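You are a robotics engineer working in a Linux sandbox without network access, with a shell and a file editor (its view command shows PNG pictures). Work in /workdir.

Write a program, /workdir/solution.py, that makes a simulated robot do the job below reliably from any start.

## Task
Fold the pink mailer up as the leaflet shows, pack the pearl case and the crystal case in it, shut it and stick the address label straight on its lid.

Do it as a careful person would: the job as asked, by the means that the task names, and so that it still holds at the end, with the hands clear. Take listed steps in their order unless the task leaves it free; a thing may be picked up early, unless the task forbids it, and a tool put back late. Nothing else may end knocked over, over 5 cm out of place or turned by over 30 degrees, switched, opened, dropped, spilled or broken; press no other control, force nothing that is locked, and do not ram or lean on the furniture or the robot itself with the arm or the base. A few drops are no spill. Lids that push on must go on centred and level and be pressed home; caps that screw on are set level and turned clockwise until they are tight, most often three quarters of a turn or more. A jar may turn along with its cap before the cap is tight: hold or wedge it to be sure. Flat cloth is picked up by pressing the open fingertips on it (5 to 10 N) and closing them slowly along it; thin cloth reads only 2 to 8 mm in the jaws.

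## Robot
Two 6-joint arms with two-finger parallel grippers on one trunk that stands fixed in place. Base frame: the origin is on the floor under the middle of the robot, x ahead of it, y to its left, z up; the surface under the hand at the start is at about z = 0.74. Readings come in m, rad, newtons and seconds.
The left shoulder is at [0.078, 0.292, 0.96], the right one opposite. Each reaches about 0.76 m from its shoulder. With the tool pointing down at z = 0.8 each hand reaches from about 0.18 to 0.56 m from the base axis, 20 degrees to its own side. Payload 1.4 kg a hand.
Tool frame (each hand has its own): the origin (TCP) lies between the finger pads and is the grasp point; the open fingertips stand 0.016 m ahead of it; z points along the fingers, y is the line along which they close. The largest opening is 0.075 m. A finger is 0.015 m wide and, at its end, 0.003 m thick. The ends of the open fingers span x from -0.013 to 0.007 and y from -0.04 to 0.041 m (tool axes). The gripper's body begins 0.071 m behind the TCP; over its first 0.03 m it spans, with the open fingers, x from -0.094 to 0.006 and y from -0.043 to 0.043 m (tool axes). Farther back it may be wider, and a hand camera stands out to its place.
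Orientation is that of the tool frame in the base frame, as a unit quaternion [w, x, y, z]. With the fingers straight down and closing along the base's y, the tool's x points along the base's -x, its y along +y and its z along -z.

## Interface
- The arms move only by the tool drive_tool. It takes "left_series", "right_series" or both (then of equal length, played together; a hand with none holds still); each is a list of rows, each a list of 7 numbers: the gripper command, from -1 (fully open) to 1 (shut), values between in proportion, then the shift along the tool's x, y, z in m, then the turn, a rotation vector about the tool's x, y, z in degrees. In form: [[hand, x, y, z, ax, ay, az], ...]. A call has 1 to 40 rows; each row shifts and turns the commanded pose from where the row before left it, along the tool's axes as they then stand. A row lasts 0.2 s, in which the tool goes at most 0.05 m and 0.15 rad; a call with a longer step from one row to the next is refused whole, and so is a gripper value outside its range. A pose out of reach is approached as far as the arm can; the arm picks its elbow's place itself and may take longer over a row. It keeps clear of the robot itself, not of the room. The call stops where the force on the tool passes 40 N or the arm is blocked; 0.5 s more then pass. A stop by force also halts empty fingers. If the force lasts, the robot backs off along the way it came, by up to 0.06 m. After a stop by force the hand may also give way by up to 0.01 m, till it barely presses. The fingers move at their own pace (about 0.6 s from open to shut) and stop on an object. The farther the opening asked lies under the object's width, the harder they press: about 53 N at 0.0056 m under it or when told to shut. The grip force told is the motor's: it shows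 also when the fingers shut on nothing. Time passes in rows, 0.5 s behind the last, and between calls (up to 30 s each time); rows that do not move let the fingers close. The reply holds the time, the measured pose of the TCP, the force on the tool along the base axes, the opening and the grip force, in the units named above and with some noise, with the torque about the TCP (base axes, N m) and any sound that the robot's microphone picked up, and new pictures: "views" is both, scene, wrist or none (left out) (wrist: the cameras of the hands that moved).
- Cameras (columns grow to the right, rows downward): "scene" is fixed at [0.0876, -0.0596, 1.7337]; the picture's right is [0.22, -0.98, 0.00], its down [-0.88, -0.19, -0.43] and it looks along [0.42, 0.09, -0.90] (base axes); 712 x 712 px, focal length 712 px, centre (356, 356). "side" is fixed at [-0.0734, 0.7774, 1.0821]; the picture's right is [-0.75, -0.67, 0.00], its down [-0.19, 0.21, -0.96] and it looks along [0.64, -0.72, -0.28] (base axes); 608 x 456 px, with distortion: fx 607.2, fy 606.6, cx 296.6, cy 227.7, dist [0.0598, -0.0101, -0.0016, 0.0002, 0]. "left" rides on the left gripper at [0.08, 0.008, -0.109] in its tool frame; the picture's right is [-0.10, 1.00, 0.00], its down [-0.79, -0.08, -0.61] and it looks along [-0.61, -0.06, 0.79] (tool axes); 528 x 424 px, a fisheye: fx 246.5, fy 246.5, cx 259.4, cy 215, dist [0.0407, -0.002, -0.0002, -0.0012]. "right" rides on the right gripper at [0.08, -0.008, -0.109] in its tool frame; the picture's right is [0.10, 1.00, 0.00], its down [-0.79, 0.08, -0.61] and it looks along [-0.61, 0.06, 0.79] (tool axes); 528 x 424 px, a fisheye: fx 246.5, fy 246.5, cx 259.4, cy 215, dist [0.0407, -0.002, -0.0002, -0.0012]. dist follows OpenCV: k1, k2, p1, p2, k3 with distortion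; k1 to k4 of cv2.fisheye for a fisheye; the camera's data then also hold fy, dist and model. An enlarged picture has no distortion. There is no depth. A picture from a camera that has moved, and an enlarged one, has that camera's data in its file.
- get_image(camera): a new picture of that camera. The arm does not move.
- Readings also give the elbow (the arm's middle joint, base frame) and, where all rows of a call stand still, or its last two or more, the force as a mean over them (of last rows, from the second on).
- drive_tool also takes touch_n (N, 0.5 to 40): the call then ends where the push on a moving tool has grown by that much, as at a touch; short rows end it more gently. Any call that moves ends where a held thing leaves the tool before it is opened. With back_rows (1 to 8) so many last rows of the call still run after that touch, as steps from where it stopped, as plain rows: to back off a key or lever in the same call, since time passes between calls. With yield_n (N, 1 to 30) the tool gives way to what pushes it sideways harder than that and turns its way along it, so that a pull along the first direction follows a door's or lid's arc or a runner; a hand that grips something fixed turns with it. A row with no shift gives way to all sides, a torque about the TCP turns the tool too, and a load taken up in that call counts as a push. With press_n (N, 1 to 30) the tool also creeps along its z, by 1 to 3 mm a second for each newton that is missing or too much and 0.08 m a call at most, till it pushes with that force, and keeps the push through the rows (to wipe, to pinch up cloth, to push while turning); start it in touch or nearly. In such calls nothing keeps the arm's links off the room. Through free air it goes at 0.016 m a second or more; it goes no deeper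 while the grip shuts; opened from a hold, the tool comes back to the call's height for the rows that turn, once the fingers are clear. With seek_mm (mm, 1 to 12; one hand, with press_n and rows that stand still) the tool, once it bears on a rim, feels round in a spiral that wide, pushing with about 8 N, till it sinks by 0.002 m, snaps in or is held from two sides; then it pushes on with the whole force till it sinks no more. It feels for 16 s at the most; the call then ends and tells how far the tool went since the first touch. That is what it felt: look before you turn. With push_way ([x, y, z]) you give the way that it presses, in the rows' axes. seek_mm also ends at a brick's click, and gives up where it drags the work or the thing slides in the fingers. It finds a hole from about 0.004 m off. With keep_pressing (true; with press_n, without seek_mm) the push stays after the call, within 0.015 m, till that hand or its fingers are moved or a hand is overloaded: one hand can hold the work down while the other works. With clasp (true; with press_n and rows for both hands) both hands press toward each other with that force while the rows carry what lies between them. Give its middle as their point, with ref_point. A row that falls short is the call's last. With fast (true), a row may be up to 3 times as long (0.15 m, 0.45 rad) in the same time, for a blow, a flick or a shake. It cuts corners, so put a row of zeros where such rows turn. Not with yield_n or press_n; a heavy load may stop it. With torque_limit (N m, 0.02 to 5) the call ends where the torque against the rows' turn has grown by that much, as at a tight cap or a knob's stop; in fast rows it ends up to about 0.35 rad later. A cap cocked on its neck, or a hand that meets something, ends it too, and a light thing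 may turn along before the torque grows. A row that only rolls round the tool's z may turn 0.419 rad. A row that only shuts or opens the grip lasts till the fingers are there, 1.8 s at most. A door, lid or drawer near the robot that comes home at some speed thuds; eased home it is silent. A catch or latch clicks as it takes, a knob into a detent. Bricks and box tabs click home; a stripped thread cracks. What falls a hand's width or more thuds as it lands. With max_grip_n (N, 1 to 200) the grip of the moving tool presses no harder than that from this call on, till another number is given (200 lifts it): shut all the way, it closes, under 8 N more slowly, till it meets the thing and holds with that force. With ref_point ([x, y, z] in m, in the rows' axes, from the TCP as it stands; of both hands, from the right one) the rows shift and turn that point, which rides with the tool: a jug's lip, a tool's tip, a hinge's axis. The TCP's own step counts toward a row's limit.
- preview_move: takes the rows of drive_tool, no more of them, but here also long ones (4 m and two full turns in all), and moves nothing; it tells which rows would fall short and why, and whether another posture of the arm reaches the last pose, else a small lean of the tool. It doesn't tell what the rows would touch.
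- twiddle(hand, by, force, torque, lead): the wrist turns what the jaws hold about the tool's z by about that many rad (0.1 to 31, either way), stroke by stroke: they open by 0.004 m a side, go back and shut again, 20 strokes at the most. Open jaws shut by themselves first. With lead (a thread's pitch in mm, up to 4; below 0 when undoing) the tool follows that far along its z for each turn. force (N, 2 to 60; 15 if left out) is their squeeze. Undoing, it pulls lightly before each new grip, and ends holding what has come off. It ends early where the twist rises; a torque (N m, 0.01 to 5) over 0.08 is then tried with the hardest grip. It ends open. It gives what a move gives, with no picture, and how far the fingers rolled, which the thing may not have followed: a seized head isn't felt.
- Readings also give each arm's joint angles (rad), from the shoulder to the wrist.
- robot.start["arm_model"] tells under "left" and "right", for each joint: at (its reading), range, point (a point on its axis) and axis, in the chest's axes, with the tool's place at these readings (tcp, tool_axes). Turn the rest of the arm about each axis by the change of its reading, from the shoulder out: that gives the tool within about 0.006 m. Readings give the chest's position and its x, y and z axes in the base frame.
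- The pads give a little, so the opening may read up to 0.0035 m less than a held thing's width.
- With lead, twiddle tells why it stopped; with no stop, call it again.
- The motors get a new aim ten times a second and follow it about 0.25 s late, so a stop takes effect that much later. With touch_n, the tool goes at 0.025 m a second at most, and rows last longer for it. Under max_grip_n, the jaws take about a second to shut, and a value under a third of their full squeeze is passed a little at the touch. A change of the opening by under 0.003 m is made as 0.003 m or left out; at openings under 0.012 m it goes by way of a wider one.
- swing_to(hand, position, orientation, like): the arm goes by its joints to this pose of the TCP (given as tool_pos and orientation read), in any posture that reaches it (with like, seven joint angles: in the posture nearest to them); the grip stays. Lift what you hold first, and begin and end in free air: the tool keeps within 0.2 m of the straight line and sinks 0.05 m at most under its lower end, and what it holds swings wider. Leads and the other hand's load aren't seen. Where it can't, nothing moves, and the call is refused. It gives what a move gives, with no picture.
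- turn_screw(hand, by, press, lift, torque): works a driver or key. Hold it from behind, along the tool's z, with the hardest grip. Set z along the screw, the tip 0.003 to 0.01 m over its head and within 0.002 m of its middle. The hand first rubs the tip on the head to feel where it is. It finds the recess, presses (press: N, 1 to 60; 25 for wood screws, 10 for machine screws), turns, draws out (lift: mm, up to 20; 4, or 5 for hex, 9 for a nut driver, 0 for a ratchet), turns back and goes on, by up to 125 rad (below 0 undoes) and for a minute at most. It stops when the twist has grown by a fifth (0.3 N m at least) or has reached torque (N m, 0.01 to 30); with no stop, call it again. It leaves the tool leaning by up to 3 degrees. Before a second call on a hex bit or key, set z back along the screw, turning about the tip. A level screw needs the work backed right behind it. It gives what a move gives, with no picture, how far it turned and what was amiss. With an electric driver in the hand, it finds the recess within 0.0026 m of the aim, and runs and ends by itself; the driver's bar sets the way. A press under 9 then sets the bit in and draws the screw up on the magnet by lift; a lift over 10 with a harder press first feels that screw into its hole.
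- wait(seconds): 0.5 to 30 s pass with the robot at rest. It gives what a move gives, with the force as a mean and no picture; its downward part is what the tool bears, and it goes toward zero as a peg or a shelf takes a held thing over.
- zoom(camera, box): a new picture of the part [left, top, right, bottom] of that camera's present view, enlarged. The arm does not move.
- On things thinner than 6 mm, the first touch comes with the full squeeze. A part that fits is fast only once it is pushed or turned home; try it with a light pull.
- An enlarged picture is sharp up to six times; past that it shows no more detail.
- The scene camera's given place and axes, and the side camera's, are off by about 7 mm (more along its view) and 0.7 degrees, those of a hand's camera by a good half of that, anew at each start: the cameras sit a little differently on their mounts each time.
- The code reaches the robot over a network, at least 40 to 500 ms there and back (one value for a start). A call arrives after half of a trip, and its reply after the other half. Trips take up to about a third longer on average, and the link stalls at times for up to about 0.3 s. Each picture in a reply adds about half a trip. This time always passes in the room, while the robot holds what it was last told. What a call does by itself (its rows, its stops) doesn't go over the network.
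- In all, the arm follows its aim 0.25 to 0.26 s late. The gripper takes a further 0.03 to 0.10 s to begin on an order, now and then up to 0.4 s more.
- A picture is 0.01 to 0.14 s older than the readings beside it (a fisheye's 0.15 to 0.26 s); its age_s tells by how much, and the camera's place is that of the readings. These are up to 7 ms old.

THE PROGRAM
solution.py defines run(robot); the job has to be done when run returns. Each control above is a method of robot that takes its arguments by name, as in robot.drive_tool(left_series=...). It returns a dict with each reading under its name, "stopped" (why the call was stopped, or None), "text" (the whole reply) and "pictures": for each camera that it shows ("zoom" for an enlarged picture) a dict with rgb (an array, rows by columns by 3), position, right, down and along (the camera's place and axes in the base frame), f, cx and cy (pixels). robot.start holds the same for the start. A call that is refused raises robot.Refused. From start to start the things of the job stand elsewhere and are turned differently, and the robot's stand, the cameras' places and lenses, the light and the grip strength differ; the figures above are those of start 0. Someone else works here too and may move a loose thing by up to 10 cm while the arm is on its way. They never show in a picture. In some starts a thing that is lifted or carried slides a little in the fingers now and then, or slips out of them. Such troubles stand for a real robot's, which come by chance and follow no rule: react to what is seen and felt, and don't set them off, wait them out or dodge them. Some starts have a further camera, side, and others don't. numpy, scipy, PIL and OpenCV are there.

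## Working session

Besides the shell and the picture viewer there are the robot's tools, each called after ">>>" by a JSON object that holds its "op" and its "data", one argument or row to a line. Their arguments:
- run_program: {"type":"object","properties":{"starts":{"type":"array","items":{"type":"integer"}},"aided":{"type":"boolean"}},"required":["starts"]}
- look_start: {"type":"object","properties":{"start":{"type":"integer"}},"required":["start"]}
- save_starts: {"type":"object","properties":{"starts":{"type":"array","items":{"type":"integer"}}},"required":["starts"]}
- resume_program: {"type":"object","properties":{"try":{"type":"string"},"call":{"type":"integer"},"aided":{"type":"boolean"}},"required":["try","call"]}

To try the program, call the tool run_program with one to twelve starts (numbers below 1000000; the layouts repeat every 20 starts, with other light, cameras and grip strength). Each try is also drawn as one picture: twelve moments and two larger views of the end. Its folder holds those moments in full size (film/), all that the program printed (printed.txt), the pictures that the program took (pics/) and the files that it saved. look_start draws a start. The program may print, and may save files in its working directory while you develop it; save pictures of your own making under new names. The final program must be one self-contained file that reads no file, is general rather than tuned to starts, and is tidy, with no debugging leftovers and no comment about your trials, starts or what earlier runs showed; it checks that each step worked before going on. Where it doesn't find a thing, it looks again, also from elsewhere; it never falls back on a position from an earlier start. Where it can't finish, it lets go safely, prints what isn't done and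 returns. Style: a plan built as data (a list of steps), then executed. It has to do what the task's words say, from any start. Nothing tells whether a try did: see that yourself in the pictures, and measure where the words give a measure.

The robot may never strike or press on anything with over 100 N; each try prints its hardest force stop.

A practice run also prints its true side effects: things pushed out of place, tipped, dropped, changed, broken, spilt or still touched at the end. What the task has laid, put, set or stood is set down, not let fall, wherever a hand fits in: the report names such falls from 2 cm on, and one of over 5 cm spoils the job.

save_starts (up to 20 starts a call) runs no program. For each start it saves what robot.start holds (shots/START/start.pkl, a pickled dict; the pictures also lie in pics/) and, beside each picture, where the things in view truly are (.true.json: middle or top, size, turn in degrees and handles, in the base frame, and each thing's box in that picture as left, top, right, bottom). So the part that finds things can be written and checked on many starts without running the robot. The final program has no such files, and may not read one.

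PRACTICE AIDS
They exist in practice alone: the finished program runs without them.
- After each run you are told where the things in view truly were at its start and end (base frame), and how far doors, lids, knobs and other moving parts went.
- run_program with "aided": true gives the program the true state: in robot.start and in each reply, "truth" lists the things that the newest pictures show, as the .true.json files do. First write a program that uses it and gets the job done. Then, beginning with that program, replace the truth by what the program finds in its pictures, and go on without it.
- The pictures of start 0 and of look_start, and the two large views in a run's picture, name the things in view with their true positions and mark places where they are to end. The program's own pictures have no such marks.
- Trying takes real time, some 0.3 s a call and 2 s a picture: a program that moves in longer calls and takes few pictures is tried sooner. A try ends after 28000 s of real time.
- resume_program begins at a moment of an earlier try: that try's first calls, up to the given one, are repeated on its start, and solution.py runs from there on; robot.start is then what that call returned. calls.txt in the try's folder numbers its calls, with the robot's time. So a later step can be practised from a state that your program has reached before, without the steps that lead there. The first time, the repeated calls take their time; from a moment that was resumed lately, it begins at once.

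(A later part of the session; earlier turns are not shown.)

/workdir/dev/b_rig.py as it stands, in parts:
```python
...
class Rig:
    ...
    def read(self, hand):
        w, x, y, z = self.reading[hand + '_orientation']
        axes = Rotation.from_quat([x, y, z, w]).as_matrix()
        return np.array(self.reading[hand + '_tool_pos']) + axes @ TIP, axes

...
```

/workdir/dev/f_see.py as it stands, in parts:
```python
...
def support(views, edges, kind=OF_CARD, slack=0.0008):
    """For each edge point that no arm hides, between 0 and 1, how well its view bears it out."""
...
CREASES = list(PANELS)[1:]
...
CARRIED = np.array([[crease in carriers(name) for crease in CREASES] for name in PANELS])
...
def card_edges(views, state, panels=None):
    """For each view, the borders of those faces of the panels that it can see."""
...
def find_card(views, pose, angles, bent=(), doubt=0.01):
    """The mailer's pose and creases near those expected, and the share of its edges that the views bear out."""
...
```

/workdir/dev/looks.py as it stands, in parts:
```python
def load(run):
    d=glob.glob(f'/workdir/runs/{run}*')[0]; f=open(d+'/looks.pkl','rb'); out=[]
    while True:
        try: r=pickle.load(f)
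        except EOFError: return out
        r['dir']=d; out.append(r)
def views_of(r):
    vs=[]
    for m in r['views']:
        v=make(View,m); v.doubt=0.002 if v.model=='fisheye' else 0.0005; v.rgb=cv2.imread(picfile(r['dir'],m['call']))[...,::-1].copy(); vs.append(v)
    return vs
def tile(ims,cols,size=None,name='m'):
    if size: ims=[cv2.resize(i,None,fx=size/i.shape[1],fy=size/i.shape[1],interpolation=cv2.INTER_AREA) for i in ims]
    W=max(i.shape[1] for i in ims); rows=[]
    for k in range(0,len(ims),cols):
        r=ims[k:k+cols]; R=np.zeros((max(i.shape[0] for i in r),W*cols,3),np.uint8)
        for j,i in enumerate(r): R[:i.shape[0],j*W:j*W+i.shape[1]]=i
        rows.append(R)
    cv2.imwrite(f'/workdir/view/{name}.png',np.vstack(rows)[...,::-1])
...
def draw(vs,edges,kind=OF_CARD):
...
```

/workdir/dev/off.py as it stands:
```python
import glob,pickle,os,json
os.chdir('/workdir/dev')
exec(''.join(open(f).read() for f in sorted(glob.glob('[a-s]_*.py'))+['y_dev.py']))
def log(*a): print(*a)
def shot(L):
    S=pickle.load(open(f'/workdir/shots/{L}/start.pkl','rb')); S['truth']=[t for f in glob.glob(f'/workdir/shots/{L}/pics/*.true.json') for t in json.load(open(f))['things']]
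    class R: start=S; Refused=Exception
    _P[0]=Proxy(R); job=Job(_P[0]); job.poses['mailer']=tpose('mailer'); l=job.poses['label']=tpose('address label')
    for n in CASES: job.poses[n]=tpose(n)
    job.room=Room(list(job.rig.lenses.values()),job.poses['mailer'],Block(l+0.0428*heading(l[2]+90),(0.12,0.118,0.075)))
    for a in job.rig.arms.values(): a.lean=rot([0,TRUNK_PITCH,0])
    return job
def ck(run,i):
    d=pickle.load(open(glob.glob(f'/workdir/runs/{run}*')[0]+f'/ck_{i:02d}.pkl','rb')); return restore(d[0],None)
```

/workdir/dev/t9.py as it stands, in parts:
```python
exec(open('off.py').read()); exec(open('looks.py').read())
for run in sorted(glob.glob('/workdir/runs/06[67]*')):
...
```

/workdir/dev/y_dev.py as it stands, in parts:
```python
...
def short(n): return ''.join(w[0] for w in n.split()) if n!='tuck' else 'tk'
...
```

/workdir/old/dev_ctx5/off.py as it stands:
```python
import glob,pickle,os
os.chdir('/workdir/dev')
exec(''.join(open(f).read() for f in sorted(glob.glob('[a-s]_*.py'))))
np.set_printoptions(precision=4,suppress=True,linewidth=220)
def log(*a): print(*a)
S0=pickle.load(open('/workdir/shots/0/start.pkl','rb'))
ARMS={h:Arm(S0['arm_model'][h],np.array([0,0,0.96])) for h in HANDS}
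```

```bash
cd /workdir/dev && sed -n 76,290p f_see.py
```

```text
    return merit * view.inside(pixels, 8)[:, None], (moves * normal).sum(-1)


def support(views, edges, kind=OF_CARD, slack=0.0008):
    """For each edge point that no arm hides, between 0 and 1, how well its view bears it out."""
    shares = [np.zeros(0)]
    for view, seen in zip(views, edges):
        if len(seen.part):
            merit, _ = steps_across(view, seen, np.linspace(-1, 1, 3) * slack * view.scale(seen.points), kind)
            pixels = view.project(seen.points[:, None] + seen.inward[:, None] * [[0.003], [-0.003]])
            free = view.sample(view.colours.white if kind == OF_LABEL else view.colours.ground, pixels).max(1) > 0.5
            shares.append(ramp(merit.max(1), 0.6, 2)[free])
    return np.concatenate(shares)


def vote(views, edges, motions, changes, kind=OF_CARD):
    """Of these small changes of the state, the one that lays most edge points on steps of colour."""
    votes = np.zeros(len(changes))
    for view, seen in zip(views, edges):
        if len(seen.part):
            stride = max(1.0, 0.001 * view.scale(seen.points))
            merit, slope = steps_across(view, seen, np.arange(-24, 25) * stride, kind)
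            offsets = np.einsum('nk,njk->nj', slope, motions(seen)[:, :changes.shape[1]]) @ changes.T / stride
            merit = cv2.blur(ramp(merit, 0.6, 2), (3, 1))
            votes += np.take_along_axis(merit, np.clip(offsets.round().astype(int) + 24, 0, 48), 1).sum(0)
    return changes[np.argmax(votes)] * votes.any()


def refine(views, edges, motions, spread, state, expected, reach, kind=OF_CARD):
    """One step that brings edges nearer to where the views show them; each view may be a little off by itself.

    `motions(edges)` tells how their points move with each value of the state.
    """
    rows, misses = [np.zeros((0, len(state) + 3 * len(views)))], [np.zeros(0)]
    for i, (view, seen) in enumerate(zip(views, edges)):
        if len(seen.part):
            scale, line = view.scale(seen.points), np.linspace(-1, 1, 21)
            merit, slope = steps_across(view, seen, line * (reach * scale + 1), kind)
            miss, good = peaks(np.sqrt(merit) * (1 - 0.4 * line ** 2), line * (reach * scale + 1))
            own = np.zeros((len(miss), 3 * len(views)))
            own[:, 3 * i:3 * i + 3] = slope * view.doubt
            noise = np.hypot(0.6, scale * max(0.0005, reach / 4))
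            rows.append(np.c_[np.einsum('nk,njk->nj', slope, motions(seen)) * spread, own][good] / noise)
            misses.append(miss[good] / noise)
    pull = np.r_[(expected - state) / spread, np.zeros(3 * len(views))]
    change, _ = robust_step(np.vstack(rows), np.concatenate(misses), 1.0, 4 * np.eye(len(pull)), 4 * pull)
    return state + change[:len(state)] * spread


NUDGES = np.mgrid[-7:8, -7:8, -4:5].reshape(3, -1).T * [0.002, 0.002, 1.0]


def turned_about(points, pivot, axis):
    """How points move per degree of a turn."""
    return np.radians(np.cross(axis, points - pivot))


def sliding(points, pose):
    """How the points of a thing on the table move with its x, y and turn."""
    return np.stack(np.broadcast_arrays(X, Y, turned_about(points, placed(pose)[0], UP)), 1)


# ---------------------------------------------------------------- the folded mailer in pictures

CREASES = list(PANELS)[1:]


def carriers(name):
    """The creases that a panel turns with."""
    return [] if name == 'base' else carriers(PANELS[name][0]) + [name]


CARRIED = np.array([[crease in carriers(name) for crease in CREASES] for name in PANELS])
CONVEX = [ConvexHull(outline).equations for *_, outline in PANELS.values()]


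def trace_panels():
    """The borders of all panels and slots on the flat blank (mm), and for each point the crease that it lies on, or -1."""
    parts = [(i, border(outline, 4.0)) for i, (*_, outline) in enumerate(PANELS.values())]
    parts += [(0, (points, along, -inward)) for points, along, inward in (border(1000 * slot, 4.0) for slot in SLOTS)]
    rim = Edges(*(np.vstack([part[k] for _, part in parts]) for k in range(3)), np.concatenate([[i] * len(part[0]) for i, part in parts]))
    creases = np.full(len(rim.part), -1)
    for i, (name, (parent, point, way, outline)) in list(enumerate(PANELS.items()))[1:]:
        across = np.array([-way[1], way[0]])
        ends = [at for at in outline if abs((np.array(at) - point) @ way) < 0.5] @ across
        on = (np.abs((rim.points[:, :2] - point) @ way) < 0.5) & (np.abs(rim.points[:, :2] @ across - ends.mean()) < np.ptp(ends) / 2)
        creases[on & np.isin(rim.part, [i, list(PANELS).index(parent)])] = i - 1
    return rim, creases


RIM, ON_CREASE = trace_panels()


def folded(state):
    """Each panel's turn and shift (mm) in the base frame, for a state: the mailer's pose and then its creases' angles."""
    origin, axes = placed(state[:3])
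    turns, shifts = map(np.array, zip(*fold(dict(zip(CREASES, state[3:]))).values()))
    return axes @ turns, shifts @ axes.T + 1000 * origin


def unhidden(view, turns, shifts, points, own=-1):
    """Which points (mm) no panel but their own hides from the view."""
    local = (np.vstack([points, 1000 * view.position]) - shifts[:, None]) @ turns
    share = (PIVOT - local[:, :-1, 2]) / (local[:, -1:, 2] - local[:, :-1, 2] + 1e-9)
    hits = local[:, :-1, :2] + share[..., None] * (local[:, -1:, :2] - local[:, :-1, :2])
    return np.all([(share[i] < 0) | (share[i] > 1) | (own == i) | ((hits[i] @ sides[:, :2].T + sides[:, 2]).max(1) > 0.5)
                   for i, sides in enumerate(CONVEX)], 0)


def card_edges(views, state, panels=None):
    """For each view, the borders of those faces of the panels that it can see."""
    turns, shifts = folded(state)
    plain = np.r_[np.abs(state[3:]), 90][ON_CREASE] > 35
    rim = Edges(*(column[plain if panels is None else plain & panels[RIM.part]] for column in RIM))
    points, along, inward = (np.einsum('nij,nj->ni', turns[rim.part], column) for column in rim[:3])
    normal = turns[rim.part, :, 2]
    points += shifts[rim.part] + PIVOT * normal
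    edges = []
    for view in views:
        eye = 1000 * view.position
        facing = (unit(eye - points) * normal).sum(1)
        face = points + PIVOT * np.sign(facing)[:, None] * normal
        free = (np.abs(facing) > 0.12) & (face[:, 2] > 1000 * TABLE - 1) & ((face - eye) @ view.axes[:, 2] > 20)
        free &= unhidden(view, turns, shifts, face + 2 * inward, rim.part)
        edges.append(Edges(face[free] / 1000, along[free], inward[free], rim.part[free]))
    return edges


def card_motions(state):
    turns, shifts = folded(state)
    pivots = np.array([turns[i] @ (*PANELS[name][1], PIVOT) + shifts[i] for i, name in enumerate(CREASES, 1)]) / 1000
    axes = np.array([turns[i] @ np.cross((*PANELS[name][2], 0), UP) for i, name in enumerate(CREASES, 1)])
    return lambda edges: np.concatenate([sliding(edges.points, state[:3]),
                                         turned_about(edges.points[:, None], pivots, axes) * CARRIED[edges.part, :, None]], 1)


def cover_score(views, points):
    """How well sets of points fall on pink rather than on the table."""
    total = 0
    for view in views:
        colours = view.colours
        total = total + view.sample(cv2.blur(0.5 * colours.pink - colours.wood, (3, 3)), view.project(points))
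    return total / len(views)


def place_card(views, state, doubtful):
    """The pose near the given one at which the card, folded as it is, covers the pink best."""
    turns, shifts = folded(np.r_[0, 0, 0, state[3:]])
    part, flat = RIM.part[::5], (RIM.points + 2.5 * RIM.inward + PIVOT * UP)[::5]
    points = (np.einsum('nij,nj->ni', turns[part], flat) + shifts[part]) / 1000 - TABLE * UP
    weights = np.where(doubtful[part], 0.25, 1.0)
    pose, steps = state[:3], np.mgrid[-2:3, -2:3, -2:3].reshape(3, -1).T
    for size in (0.03, 0.02, 0.012, 0.007, 0.004, 0.002):
        poses = pose + steps * size * np.array([1, 1, 400])
        pose = poses[np.argmax(cover_score(views, in_room(poses, points)) @ weights / weights.sum()
                               - np.abs(poses - state[:3]) @ [0.15, 0.15, 0.0004])]
    return pose


def pink_middle(views, pose, angles):
    """The pose that puts the card's middle where the views agree on most pink."""
    points = card_points(angles)
    spots = summits(density(views, 'pink', np.median(points[:, 2]), 0.15), 1)
    return pose + np.r_[spots[0] - in_room(pose, points).mean(0)[:2], 0] if len(spots) else pose


def search_crease(views, state, k, inertia):
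    """The angle of one crease that the edges of its panels bear out best; the present one has this many points' start."""
    def merit(angle):
        trial = np.r_[state[:3 + k], angle, state[4 + k:]]
        borne = (support(views, card_edges(views, trial, CARRIED[:, k]), slack=0.0015) - 0.4).sum()
        return borne - min(abs(angle - state[3 + k]), 10) / 10 * inertia

    return max([state[3 + k], *(np.arange(-10, 100, 2.5) if CREASES[k] in ('back', 'lid') else range(0, 151, 5))], key=merit)


def snapped(angles):
    """The angles with those of a locked side wall, and of what it holds, made exact."""
    angles = dict(angles)
    for side in HANDS:
        if angles[f'{side} outer'] > 85 and abs(angles[f'{side} top'] - 90) < 16 and abs(angles[f'{side} inner'] - 90) < 16:
            angles.update({f'{side} {name}': 89.7 for name in ('outer', 'top', 'inner', 'front ear', 'back ear')})
    return angles


def find_card(views, pose, angles, bent=(), doubt=0.01):
    """The mailer's pose and creases near those expected, and the share of its edges that the views bear out."""
    state = np.r_[pose, [angles[name] for name in CREASES]]
    changed = np.isin(CREASES, list(bent))
    doubtful = CARRIED[:, changed].any(1)

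    def settle(state, reaches, panels=None):
        loose = changed | (np.abs(state[3:]) > 4)
        spread, expected = np.r_[doubt, doubt, 500 * doubt, np.where(changed, 8, np.where(loose, 4, 0.7))], state * np.r_[1, 1, 1, loose]
        for reach in reaches:
            state = refine(views, card_edges(views, state, panels), card_motions(state), spread, state, expected, reach)
        return state

    def start_from(pose):
        trial = np.r_[pose, state[3:]]
        trial[:3] += vote(views, card_edges(views, trial, ~doubtful), card_motions(trial), NUDGES)
        return settle(trial, (0.003, 0.002), ~doubtful)

    state = max([start_from(pose), start_from(place_card(views, state, doubtful))],
                key=lambda trial: (support(views, card_edges(views, trial, ~doubtful)) - 0.3).sum())
    for k in range(len(CREASES)):
        shares = support(views, card_edges(views, state, np.arange(len(PANELS)) == k + 1))
        if changed[k] or len(shares) > 15 and shares.mean() < 0.5:
            state[3 + k] = search_crease(views, state, k, 2 if changed[k] else 12)
    state = settle(state, (0.003, 0.002, 0.0012, 0.0012))
    shares = support(views, card_edges(views, state))
    return state[:3], snapped(zip(CREASES, state[3:])), shares.sum() / (len(shares) + 40)


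# ---------------------------------------------------------------- the cases and the label in pictures
```

```bash
cd /workdir/dev && cat > t10.py <<'EOF'
exec(open('off.py').read()); exec(open('looks.py').read())
ims=[]
for r in load('073_start21'):
    if r['kind']=='look' and r['step']==9 and r['bent']:
        vs=views_of(r); A=dict(r['angles']); pose,ang,q=find_card(vs,r['pose'],A,r['bent']); st=np.r_[pose,[ang[n] for n in CREASES]]; k=CREASES.index('front')
        print(vs[0].call,[v.name for v in vs],f"{ang['front']:.0f} true {r['tangles']['front']:.0f} q{q:.2f}")
        for a in (75,80,85,90,95,100,110,120):
            st[3+k]=a; E=card_edges(vs,st,CARRIED[:,k]); print('  ',a,[f"{(s:=support([v],[e],slack=0.0015)).sum():.0f}/{len(s)}" for v,e in zip(vs,E)], f'{(support(vs,E,slack=0.0015)-0.4).sum():.0f}')
        if not ims: st[3+k]=85; ims=draw(vs,card_edges(vs,st))
        else: break
tile(ims,2,640)
EOF
python3 t10.py
```

```text
Traceback (most recent call last):
  File "/workdir/dev/t10.py", line 6, in <module>
    print(vs[0].call,[v.name for v in vs],f"{ang['front']:.0f} true {r['tangles']['front']:.0f} q{q:.2f}")
                                                                     ~~~~~~~~~~~~^^^^^^^^^
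KeyError: 'front'
```

View /workdir/view/m.png

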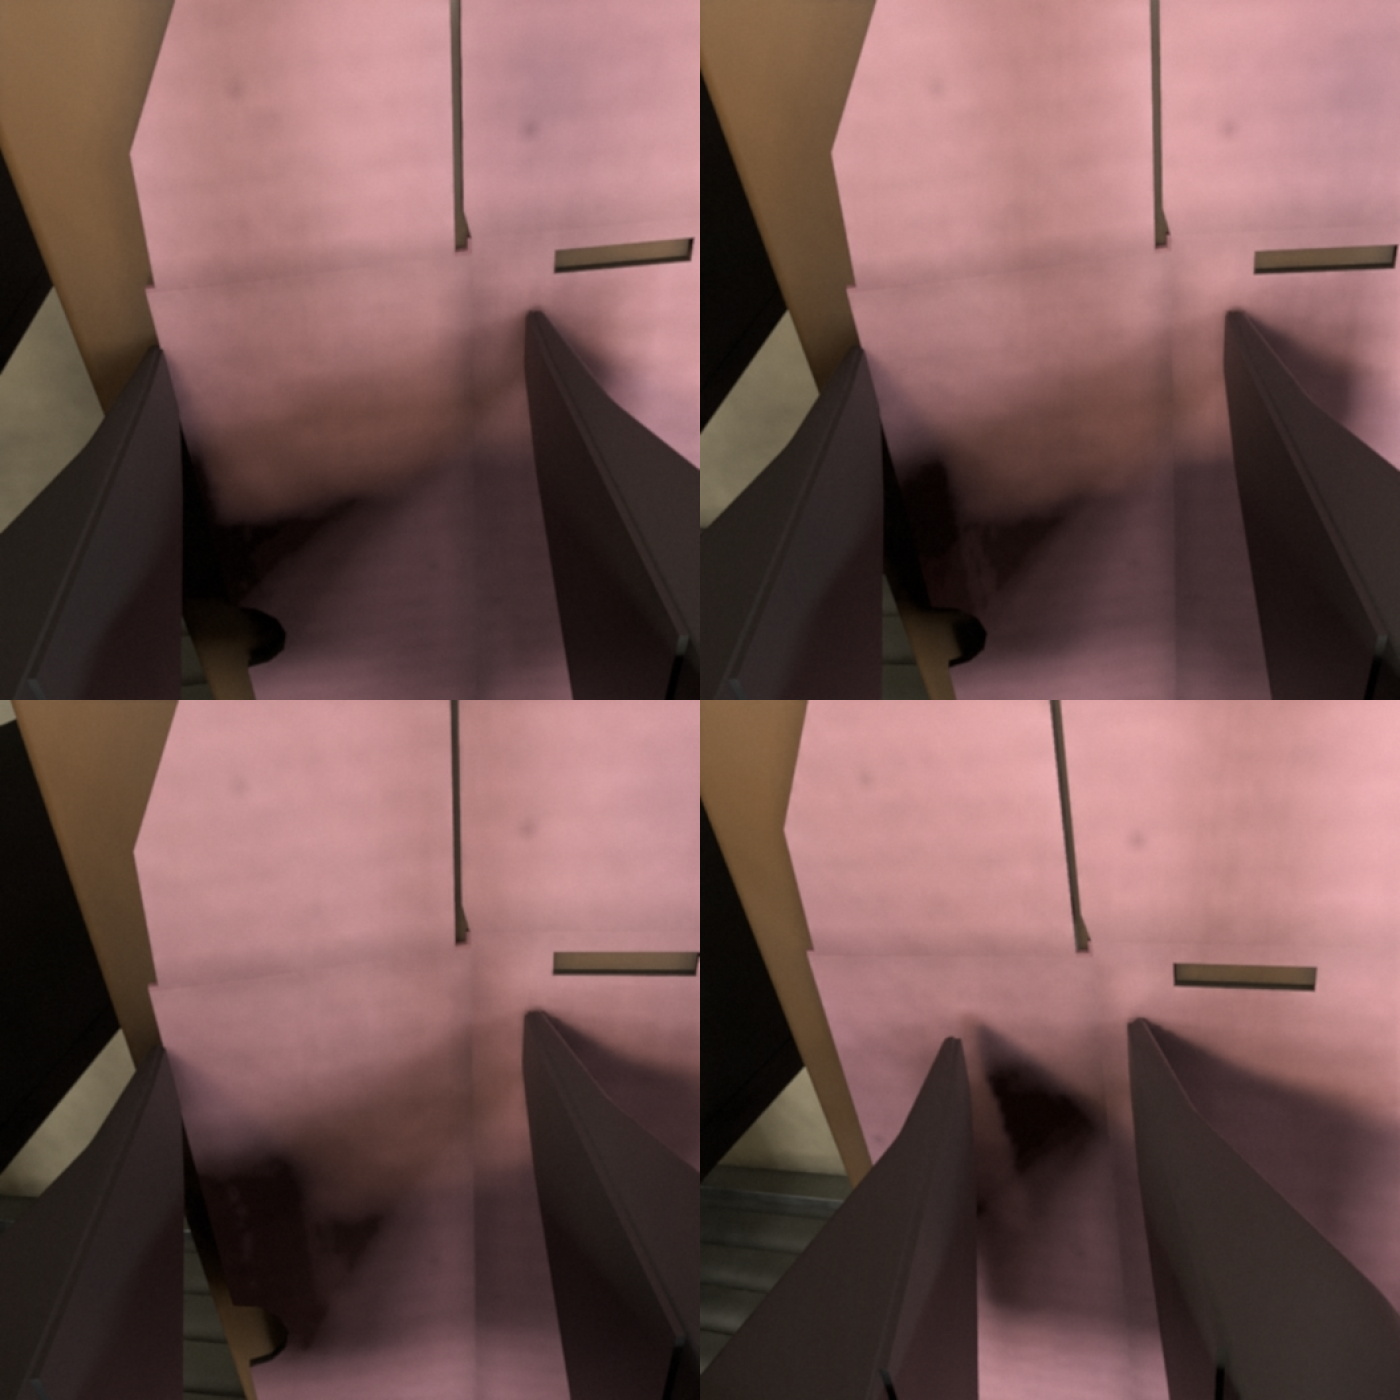

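```bash
cd /workdir/dev && sed -i "s/ true {r\['tangles'\]\['front'\]:.0f}//; s/tile(ims,2,640)/tile(ims,3,480)/" t10.py && python3 t10.py
```

```text
365 ['left', 'right', 'scene', 'side'] 100 q0.83
   75 ['40/145', '33/148', '33/146', '0/0'] -70
   80 ['33/48', '21/50', '44/145', '0/0'] -0
   85 ['0/0', '0/0', '0/0', '0/0'] 0
   90 ['0/0', '0/0', '0/0', '0/0'] 0
   95 ['6/22', '5/15', '74/148', '0/0'] 12
   100 ['77/148', '78/148', '68/148', '0/0'] 46
   110 ['70/148', '71/148', '66/148', '70/148'] 40
   120 ['68/148', '68/148', '66/148', '71/148'] 36
385 ['left', 'right', 'scene', 'side'] 123 q0.77
   75 ['39/140', '35/145', '11/141', '0/0'] -86
   80 ['28/51', '26/65', '14/123', '0/0'] -28
   85 ['0/0', '0/0', '0/0', '0/0'] 0
   90 ['0/0', '0/0', '0/0', '0/0'] 0
   95 ['6/20', '0/0', '40/113', '0/0'] -7
   100 ['70/141', '72/142', '36/117', '0/0'] 19
   110 ['65/143', '69/147', '44/126', '45/142'] -0
   120 ['67/147', '68/148', '61/145', '56/148'] 17
```

```bash
cd /workdir/dev && cat > t11.py <<'EOF'
import sys
src=open('off.py').read(); TH=sys.argv[1]
exec(src.replace("+['y_dev.py']))","+['y_dev.py']).replace('slack=0.0015) - 0.4)','slack=0.0015) - '+TH+')'))")); exec(open('looks.py').read())
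n=0; bad=[]
for run in sorted(glob.glob('/workdir/runs/067*')+glob.glob('/workdir/runs/073*')):
    last={}
    for r in load(os.path.basename(run)):
        last.update(r['tangles'])
        if r['kind']=='look' and r['bent'] and r['truth']['mailer']['tilt']<2 and len(r['views'])<=4:
            vs=views_of(r); pose,ang,q=find_card(vs,r['pose'],dict(r['angles']),r['bent']); n+=1
            e={short(k):(round(ang[k]),round(last[k])) for k in r['bent'] if k in last and abs(ang[k]-last[k])>(5 if 'top' not in k and 'inner' not in k else 10)}
            if e: bad.append(f"{run[-11:-8]}_{run[-2:]}#{r['step']} {e} q{q:.2f}")
print(TH,n,len(bad)); print('\n'.join(bad))
EOF
(python3 t11.py 0.4 > /tmp/a.txt & python3 t11.py 0.55 > /tmp/b.txt; wait); cat /tmp/a.txt /tmp/b.txt
```

```text
0.4 189 35
067_20#8 {'f': (8, 0)} q0.92
067_20#8 {'f': (18, 7)} q0.90
067_20#9 {'f': (87, 18)} q0.92
067_20#13 {'b': (48, 91)} q0.76
067_20#13 {'rbe': (72, 67)} q0.78
067_23#8 {'f': (15, 4)} q0.90
067_23#9 {'f': (84, 19)} q0.84
067_25#8 {'f': (14, 0)} q0.91
067_25#19 {'tk': (64, 0)} q0.80
067_26#8 {'f': (9, 0)} q0.92
067_26#9 {'f': (87, 8)} q0.82
067_26#13 {'rbe': (76, 64)} q0.74
067_26#14 {'ro': (90, 5), 'rt': (90, 1), 'ri': (90, 74)} q0.76
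067_26#19 {'tk': (82, 0)} q0.59
067_26#20 {'l': (87, -11)} q0.70
067_29#8 {'f': (9, 0)} q0.93
067_29#9 {'f': (83, 9)} q0.94
067_29#14 {'ri': (90, 26)} q0.75
073_21#8 {'f': (15, 0)} q0.91
073_21#9 {'f': (100, 15)} q0.83
073_21#9 {'f': (123, 84)} q0.77
073_21#9 {'f': (122, 86)} q0.78
073_28#8 {'f': (17, 4)} q0.91
073_28#9 {'f': (84, 17)} q0.92
073_31#8 {'f': (9, 2)} q0.74
073_31#8 {'f': (19, 10)} q0.75
073_31#9 {'f': (84, 19)} q0.83
073_31#14 {'ro': (13, 0), 'ri': (70, 27)} q0.83
073_33#8 {'f': (17, 0)} q0.92
073_33#9 {'f': (85, 16)} q0.91
073_36#8 {'f': (15, 0)} q0.93
073_36#9 {'f': (94, 15)} q0.92
073_36#14 {'ri': (90, 26)} q0.82
073_36#19 {'tk': (76, 62)} q0.77
073_37#8 {'f': (14, 3)} q0.88
0.55 189 31
067_20#8 {'f': (8, 0)} q0.92
067_20#8 {'f': (18, 7)} q0.90
067_20#9 {'f': (87, 18)} q0.92
067_20#13 {'lt': (22, 40), 'li': (91, 70), 'b': (48, 91)} q0.78
067_20#13 {'rbe': (72, 67)} q0.78
067_23#8 {'f': (15, 4)} q0.90
067_23#9 {'f': (84, 19)} q0.84
067_25#8 {'f': (14, 0)} q0.91
067_25#19 {'tk': (64, 0)} q0.80
067_26#8 {'f': (9, 0)} q0.92
067_26#9 {'f': (87, 8)} q0.82
067_26#14 {'ro': (90, 5), 'rt': (90, 1), 'ri': (90, 74)} q0.77
067_26#19 {'tk': (90, 0)} q0.62
067_26#20 {'l': (87, -11)} q0.78
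067_29#8 {'f': (9, 0)} q0.93
067_29#9 {'f': (83, 9)} q0.94
067_29#14 {'ri': (90, 26)} q0.75
073_21#8 {'f': (15, 0)} q0.91
073_21#9 {'f': (87, 15)} q0.94
073_28#8 {'f': (17, 4)} q0.91
073_28#9 {'f': (84, 17)} q0.92
073_31#8 {'f': (9, 2)} q0.74
073_31#8 {'f': (19, 10)} q0.75
073_31#9 {'f': (84, 19)} q0.83
073_31#14 {'ro': (13, 0), 'ri': (70, 27)} q0.83
073_33#8 {'f': (17, 0)} q0.92
073_33#9 {'f': (85, 16)} q0.91
073_36#8 {'f': (15, 0)} q0.93
073_36#9 {'f': (87, 15)} q0.95
073_36#14 {'ri': (90, 26)} q0.82
073_37#8 {'f': (14, 3)} q0.88
```

```bash
cd /workdir/dev && W=170 ./seg 073_start36 378 404;  W=170 ./seg 073_start33 455 472
```

```text
[378] look 369,-4,-91 d-1,-4,-1 e3,9,2.4 q0.88 lt=90/83 li=90/96
[380] gR 0.6,-1.1,0.0 q0.86
[381] . r R 86,-1,21 e 0,-1,-1 F 0.4,-1.4,-0.4 g44  | box 5,-3,1 -2 t0 rbe=96
[382] . r R 116,-0,69 e -0,-0,-1 F -0.9,1.4,0.6 g44  | box 5,-3,1 -2 t0 rbe=93
[385] gL -5.1,-0.1,0.0 q0.84
[386] . l L -75,-3,54 e -0,-3,-4 F 1.1,1.1,11.0 g40  | box 5,-3,1 -2 t0 
[388] gR -3.3,-2.7,0.0 q0.68
[389] . r L -75,-3,54 e -0,-3,-4 F 1.2,0.9,10.7 g40 | R 211,1,8 e 1,1,1 F 0.6,-0.1,0.3 g0  | box 5,-3,1 -2 t0 
[390] . r L -75,-3,54 e -0,-3,-4 F -0.3,1.1,11.3 g40 | R 96,0,61 e 1,0,2 F 0.7,-0.2,1.7 g53  | box 5,-3,1 -2 t0 ri=67 ro=68 rt=12
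[391] . 80.6,1.3,50.8 e -1.0,1.3,4.4 r 0.8,0.6,0.4 F 1,0,1 g44 box 4.6,-3.2,1.0 -2.4 o 83.4 t 10.8 i 75.7 sum 86.5 ears 96.7 93.1 f 89.1 b 90.0
[392] . 76.8,3.7,33.8 e -2.2,3.7,3.8 r 0.7,1.1,-0.2 F 1,1,-0 g34 box 4.6,-3.2,1.0 -2.4 o 90.3 t 10.5 i 115.1 sum 125.6 ears 96.7 93.2 f 89.1 b 90.0
[393] . 78.3,3.5,31.0 e -3.3,3.5,3.9 r 0.7,1.2,0.0 F 0,-1,2 g24 box 1.6,-3.3,1.0 -3.4 o 88.7 t 12.8 i 131.6 sum 144.4 ears 89.4 89.4 f 89.1 b 90.0
[394] !! ['stopped in row 4 (right hand): the held thing left the tool; the commanded pose is now the measured one']
[395] . 80.2,3.6,30.8 e -5.3,3.6,3.3 r 1.0,1.3,-0.1 F -1,1,2 g15 box 0.6,-3.3,1.0 -3.4 o 90.5 t 23.9 i 135.9 sum 159.8 ears 90.0 90.0 f 89.1 b 90.0
[396] . 82.4,4.6,30.2 e -6.1,4.6,4.2 r 1.1,1.3,-0.1 F -1,0,5 g12 box 0.6,-3.3,1.0 -3.4 o 90.5 t 33.4 i 132.4 sum 165.8 ears 90.1 90.1 f 89.1 b 90.0
[398] . 78.8,1.9,41.8 e -2.9,1.9,-0.2 r 0.3,0.8,-0.1 F -1,0,-2 g14 box 0.7,-4.3,5.0 -3.4 o 89.9 t 35.3 i 126.8 sum 162.1 ears 89.5 89.5 f 89.1 b 90.0
[399] . 80.3,-0.1,48.0 e 0.4,0.3,0.2 r 0.3,0.1,-0.5 F -0,1,-0 g30 box 0.7,-4.3,2.0 -3.4 o 88.0 t 30.1 i 117.9 sum 148.0 ears 89.3 89.3 f 89.1 b 90.0
[400] . 76.2,3.6,50.9 e -1.2,-0.5,0.6 r 0.2,0.1,-0.1 F 0,-1,1 g48 box -0.3,-4.3,1.0 -3.4 o 86.0 t 32.7 i 106.7 sum 139.4 ears 89.2 89.2 f 89.1 b 90.0
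[401] . 75.3,5.4,48.7 e 1.5,-3.6,-2.0 r -0.7,0.0,-0.2 F -0,-0,4 g51 box -0.3,-4.3,1.0 -3.4 o 88.2 t 36.9 i 114.6 sum 151.5 ears 89.3 89.4 f 89.1 b 90.0
[402] . 74.5,6.3,45.1 e -2.7,-0.4,-1.4 r 0.2,0.9,0.4 F -0,-1,4 g58 box -0.3,-4.3,1.0 -3.4 o 89.8 t 40.5 i 123.9 sum 164.4 ears 89.5 89.5 f 89.1 b 90.0
[403] . 75.3,6.7,43.4 e -7.2,0.4,-2.2 r 0.5,2.6,-0.9 F -1,1,3 g58 box -0.3,-4.3,1.0 -3.4 o 90.5 t 50.6 i 125.4 sum 176.0 ears 90.1 90.2 f 89.1 b 90.0
[404] . 77.0,5.4,40.4 e -5.6,-0.9,-4.3 r 0.3,1.9,0.0 F -2,-1,10 g59 box -0.3,-4.3,1.0 -3.4 o 90.0 t 64.9 i 114.2 sum 179.1 ears 89.6 89.6 f 89.1 b 90.0
[455] look 356,-3,-90 d-4,-3,-0 e2,8,2.8 q0.88 lt=90/82 li=90/97
[457] gR 0.3,-2.1,0.0 q0.82
[458] . r R 84,-3,22 e -2,-3,0 F 0.2,-0.5,0.6 g44  | box 2,-1,1 -3 t0 rbe=98 rfe=98
[459] . r R 117,-0,68 e 1,-0,-2 F -0.6,-0.8,-1.3 g44  | box 2,-1,1 -3 t0 rfe=94
[462] gL -1.1,-0.2,0.0 q0.67
[463] . l L -78,-4,53 e -3,-4,-5 F 0.4,-0.2,10.8 g40  | box 2,-1,1 -3 t0 
[465] gR -5.9,-3.5,0.0 q0.74
[466] . r L -78,-4,53 e -3,-4,-5 F 0.2,0.8,10.4 g40 | R 210,-1,7 e 0,-1,0 F -0.4,0.2,-0.1 g0  | box 2,-1,1 -3 t0 
[467] . r L -78,-4,53 e -3,-4,-5 F 0.1,-2.0,10.2 g40 | R 93,1,60 e -1,1,1 F -0.1,-0.4,2.3 g53  | box 1,-1,1 -3 t0 ri=66 ro=73 rt=12
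[468] . 79.7,2.2,49.8 e -1.8,2.2,3.4 r 0.7,0.8,0.1 F 1,0,2 g44 box 1.4,-1.1,1.0 -2.8 o 85.7 t 11.3 i 74.7 sum 86.0 ears 93.5 96.3 f 88.7 b 90.2
[469] . 77.8,5.2,32.4 e -1.2,5.2,2.4 r 1.0,1.2,-0.1 F 0,-0,2 g33 box 1.4,-1.1,1.0 -2.8 o 90.5 t 9.9 i 119.1 sum 129.0 ears 93.6 96.3 f 88.7 b 90.2
[470] . 80.9,3.7,29.8 e -0.8,3.7,2.7 r 1.0,0.2,-0.5 F 2,-1,1 g24 box 1.4,-1.1,1.0 -2.8 o 89.7 t 9.1 i 137.2 sum 146.3 ears 91.6 92.3 f 88.7 b 90.2
[471] !! ['stopped in row 3 (right hand): the held thing left the tool; the commanded pose is now the measured one']
[472] . 84.5,2.4,29.4 e -1.0,2.4,1.9 r 0.9,0.2,0.2 F 0,1,2 g14 box 0.4,-2.1,1.0 -3.8 o 90.5 t 31.8 i 132.3 sum 164.1 ears 90.0 90.0 f 88.7 b 90.2
```

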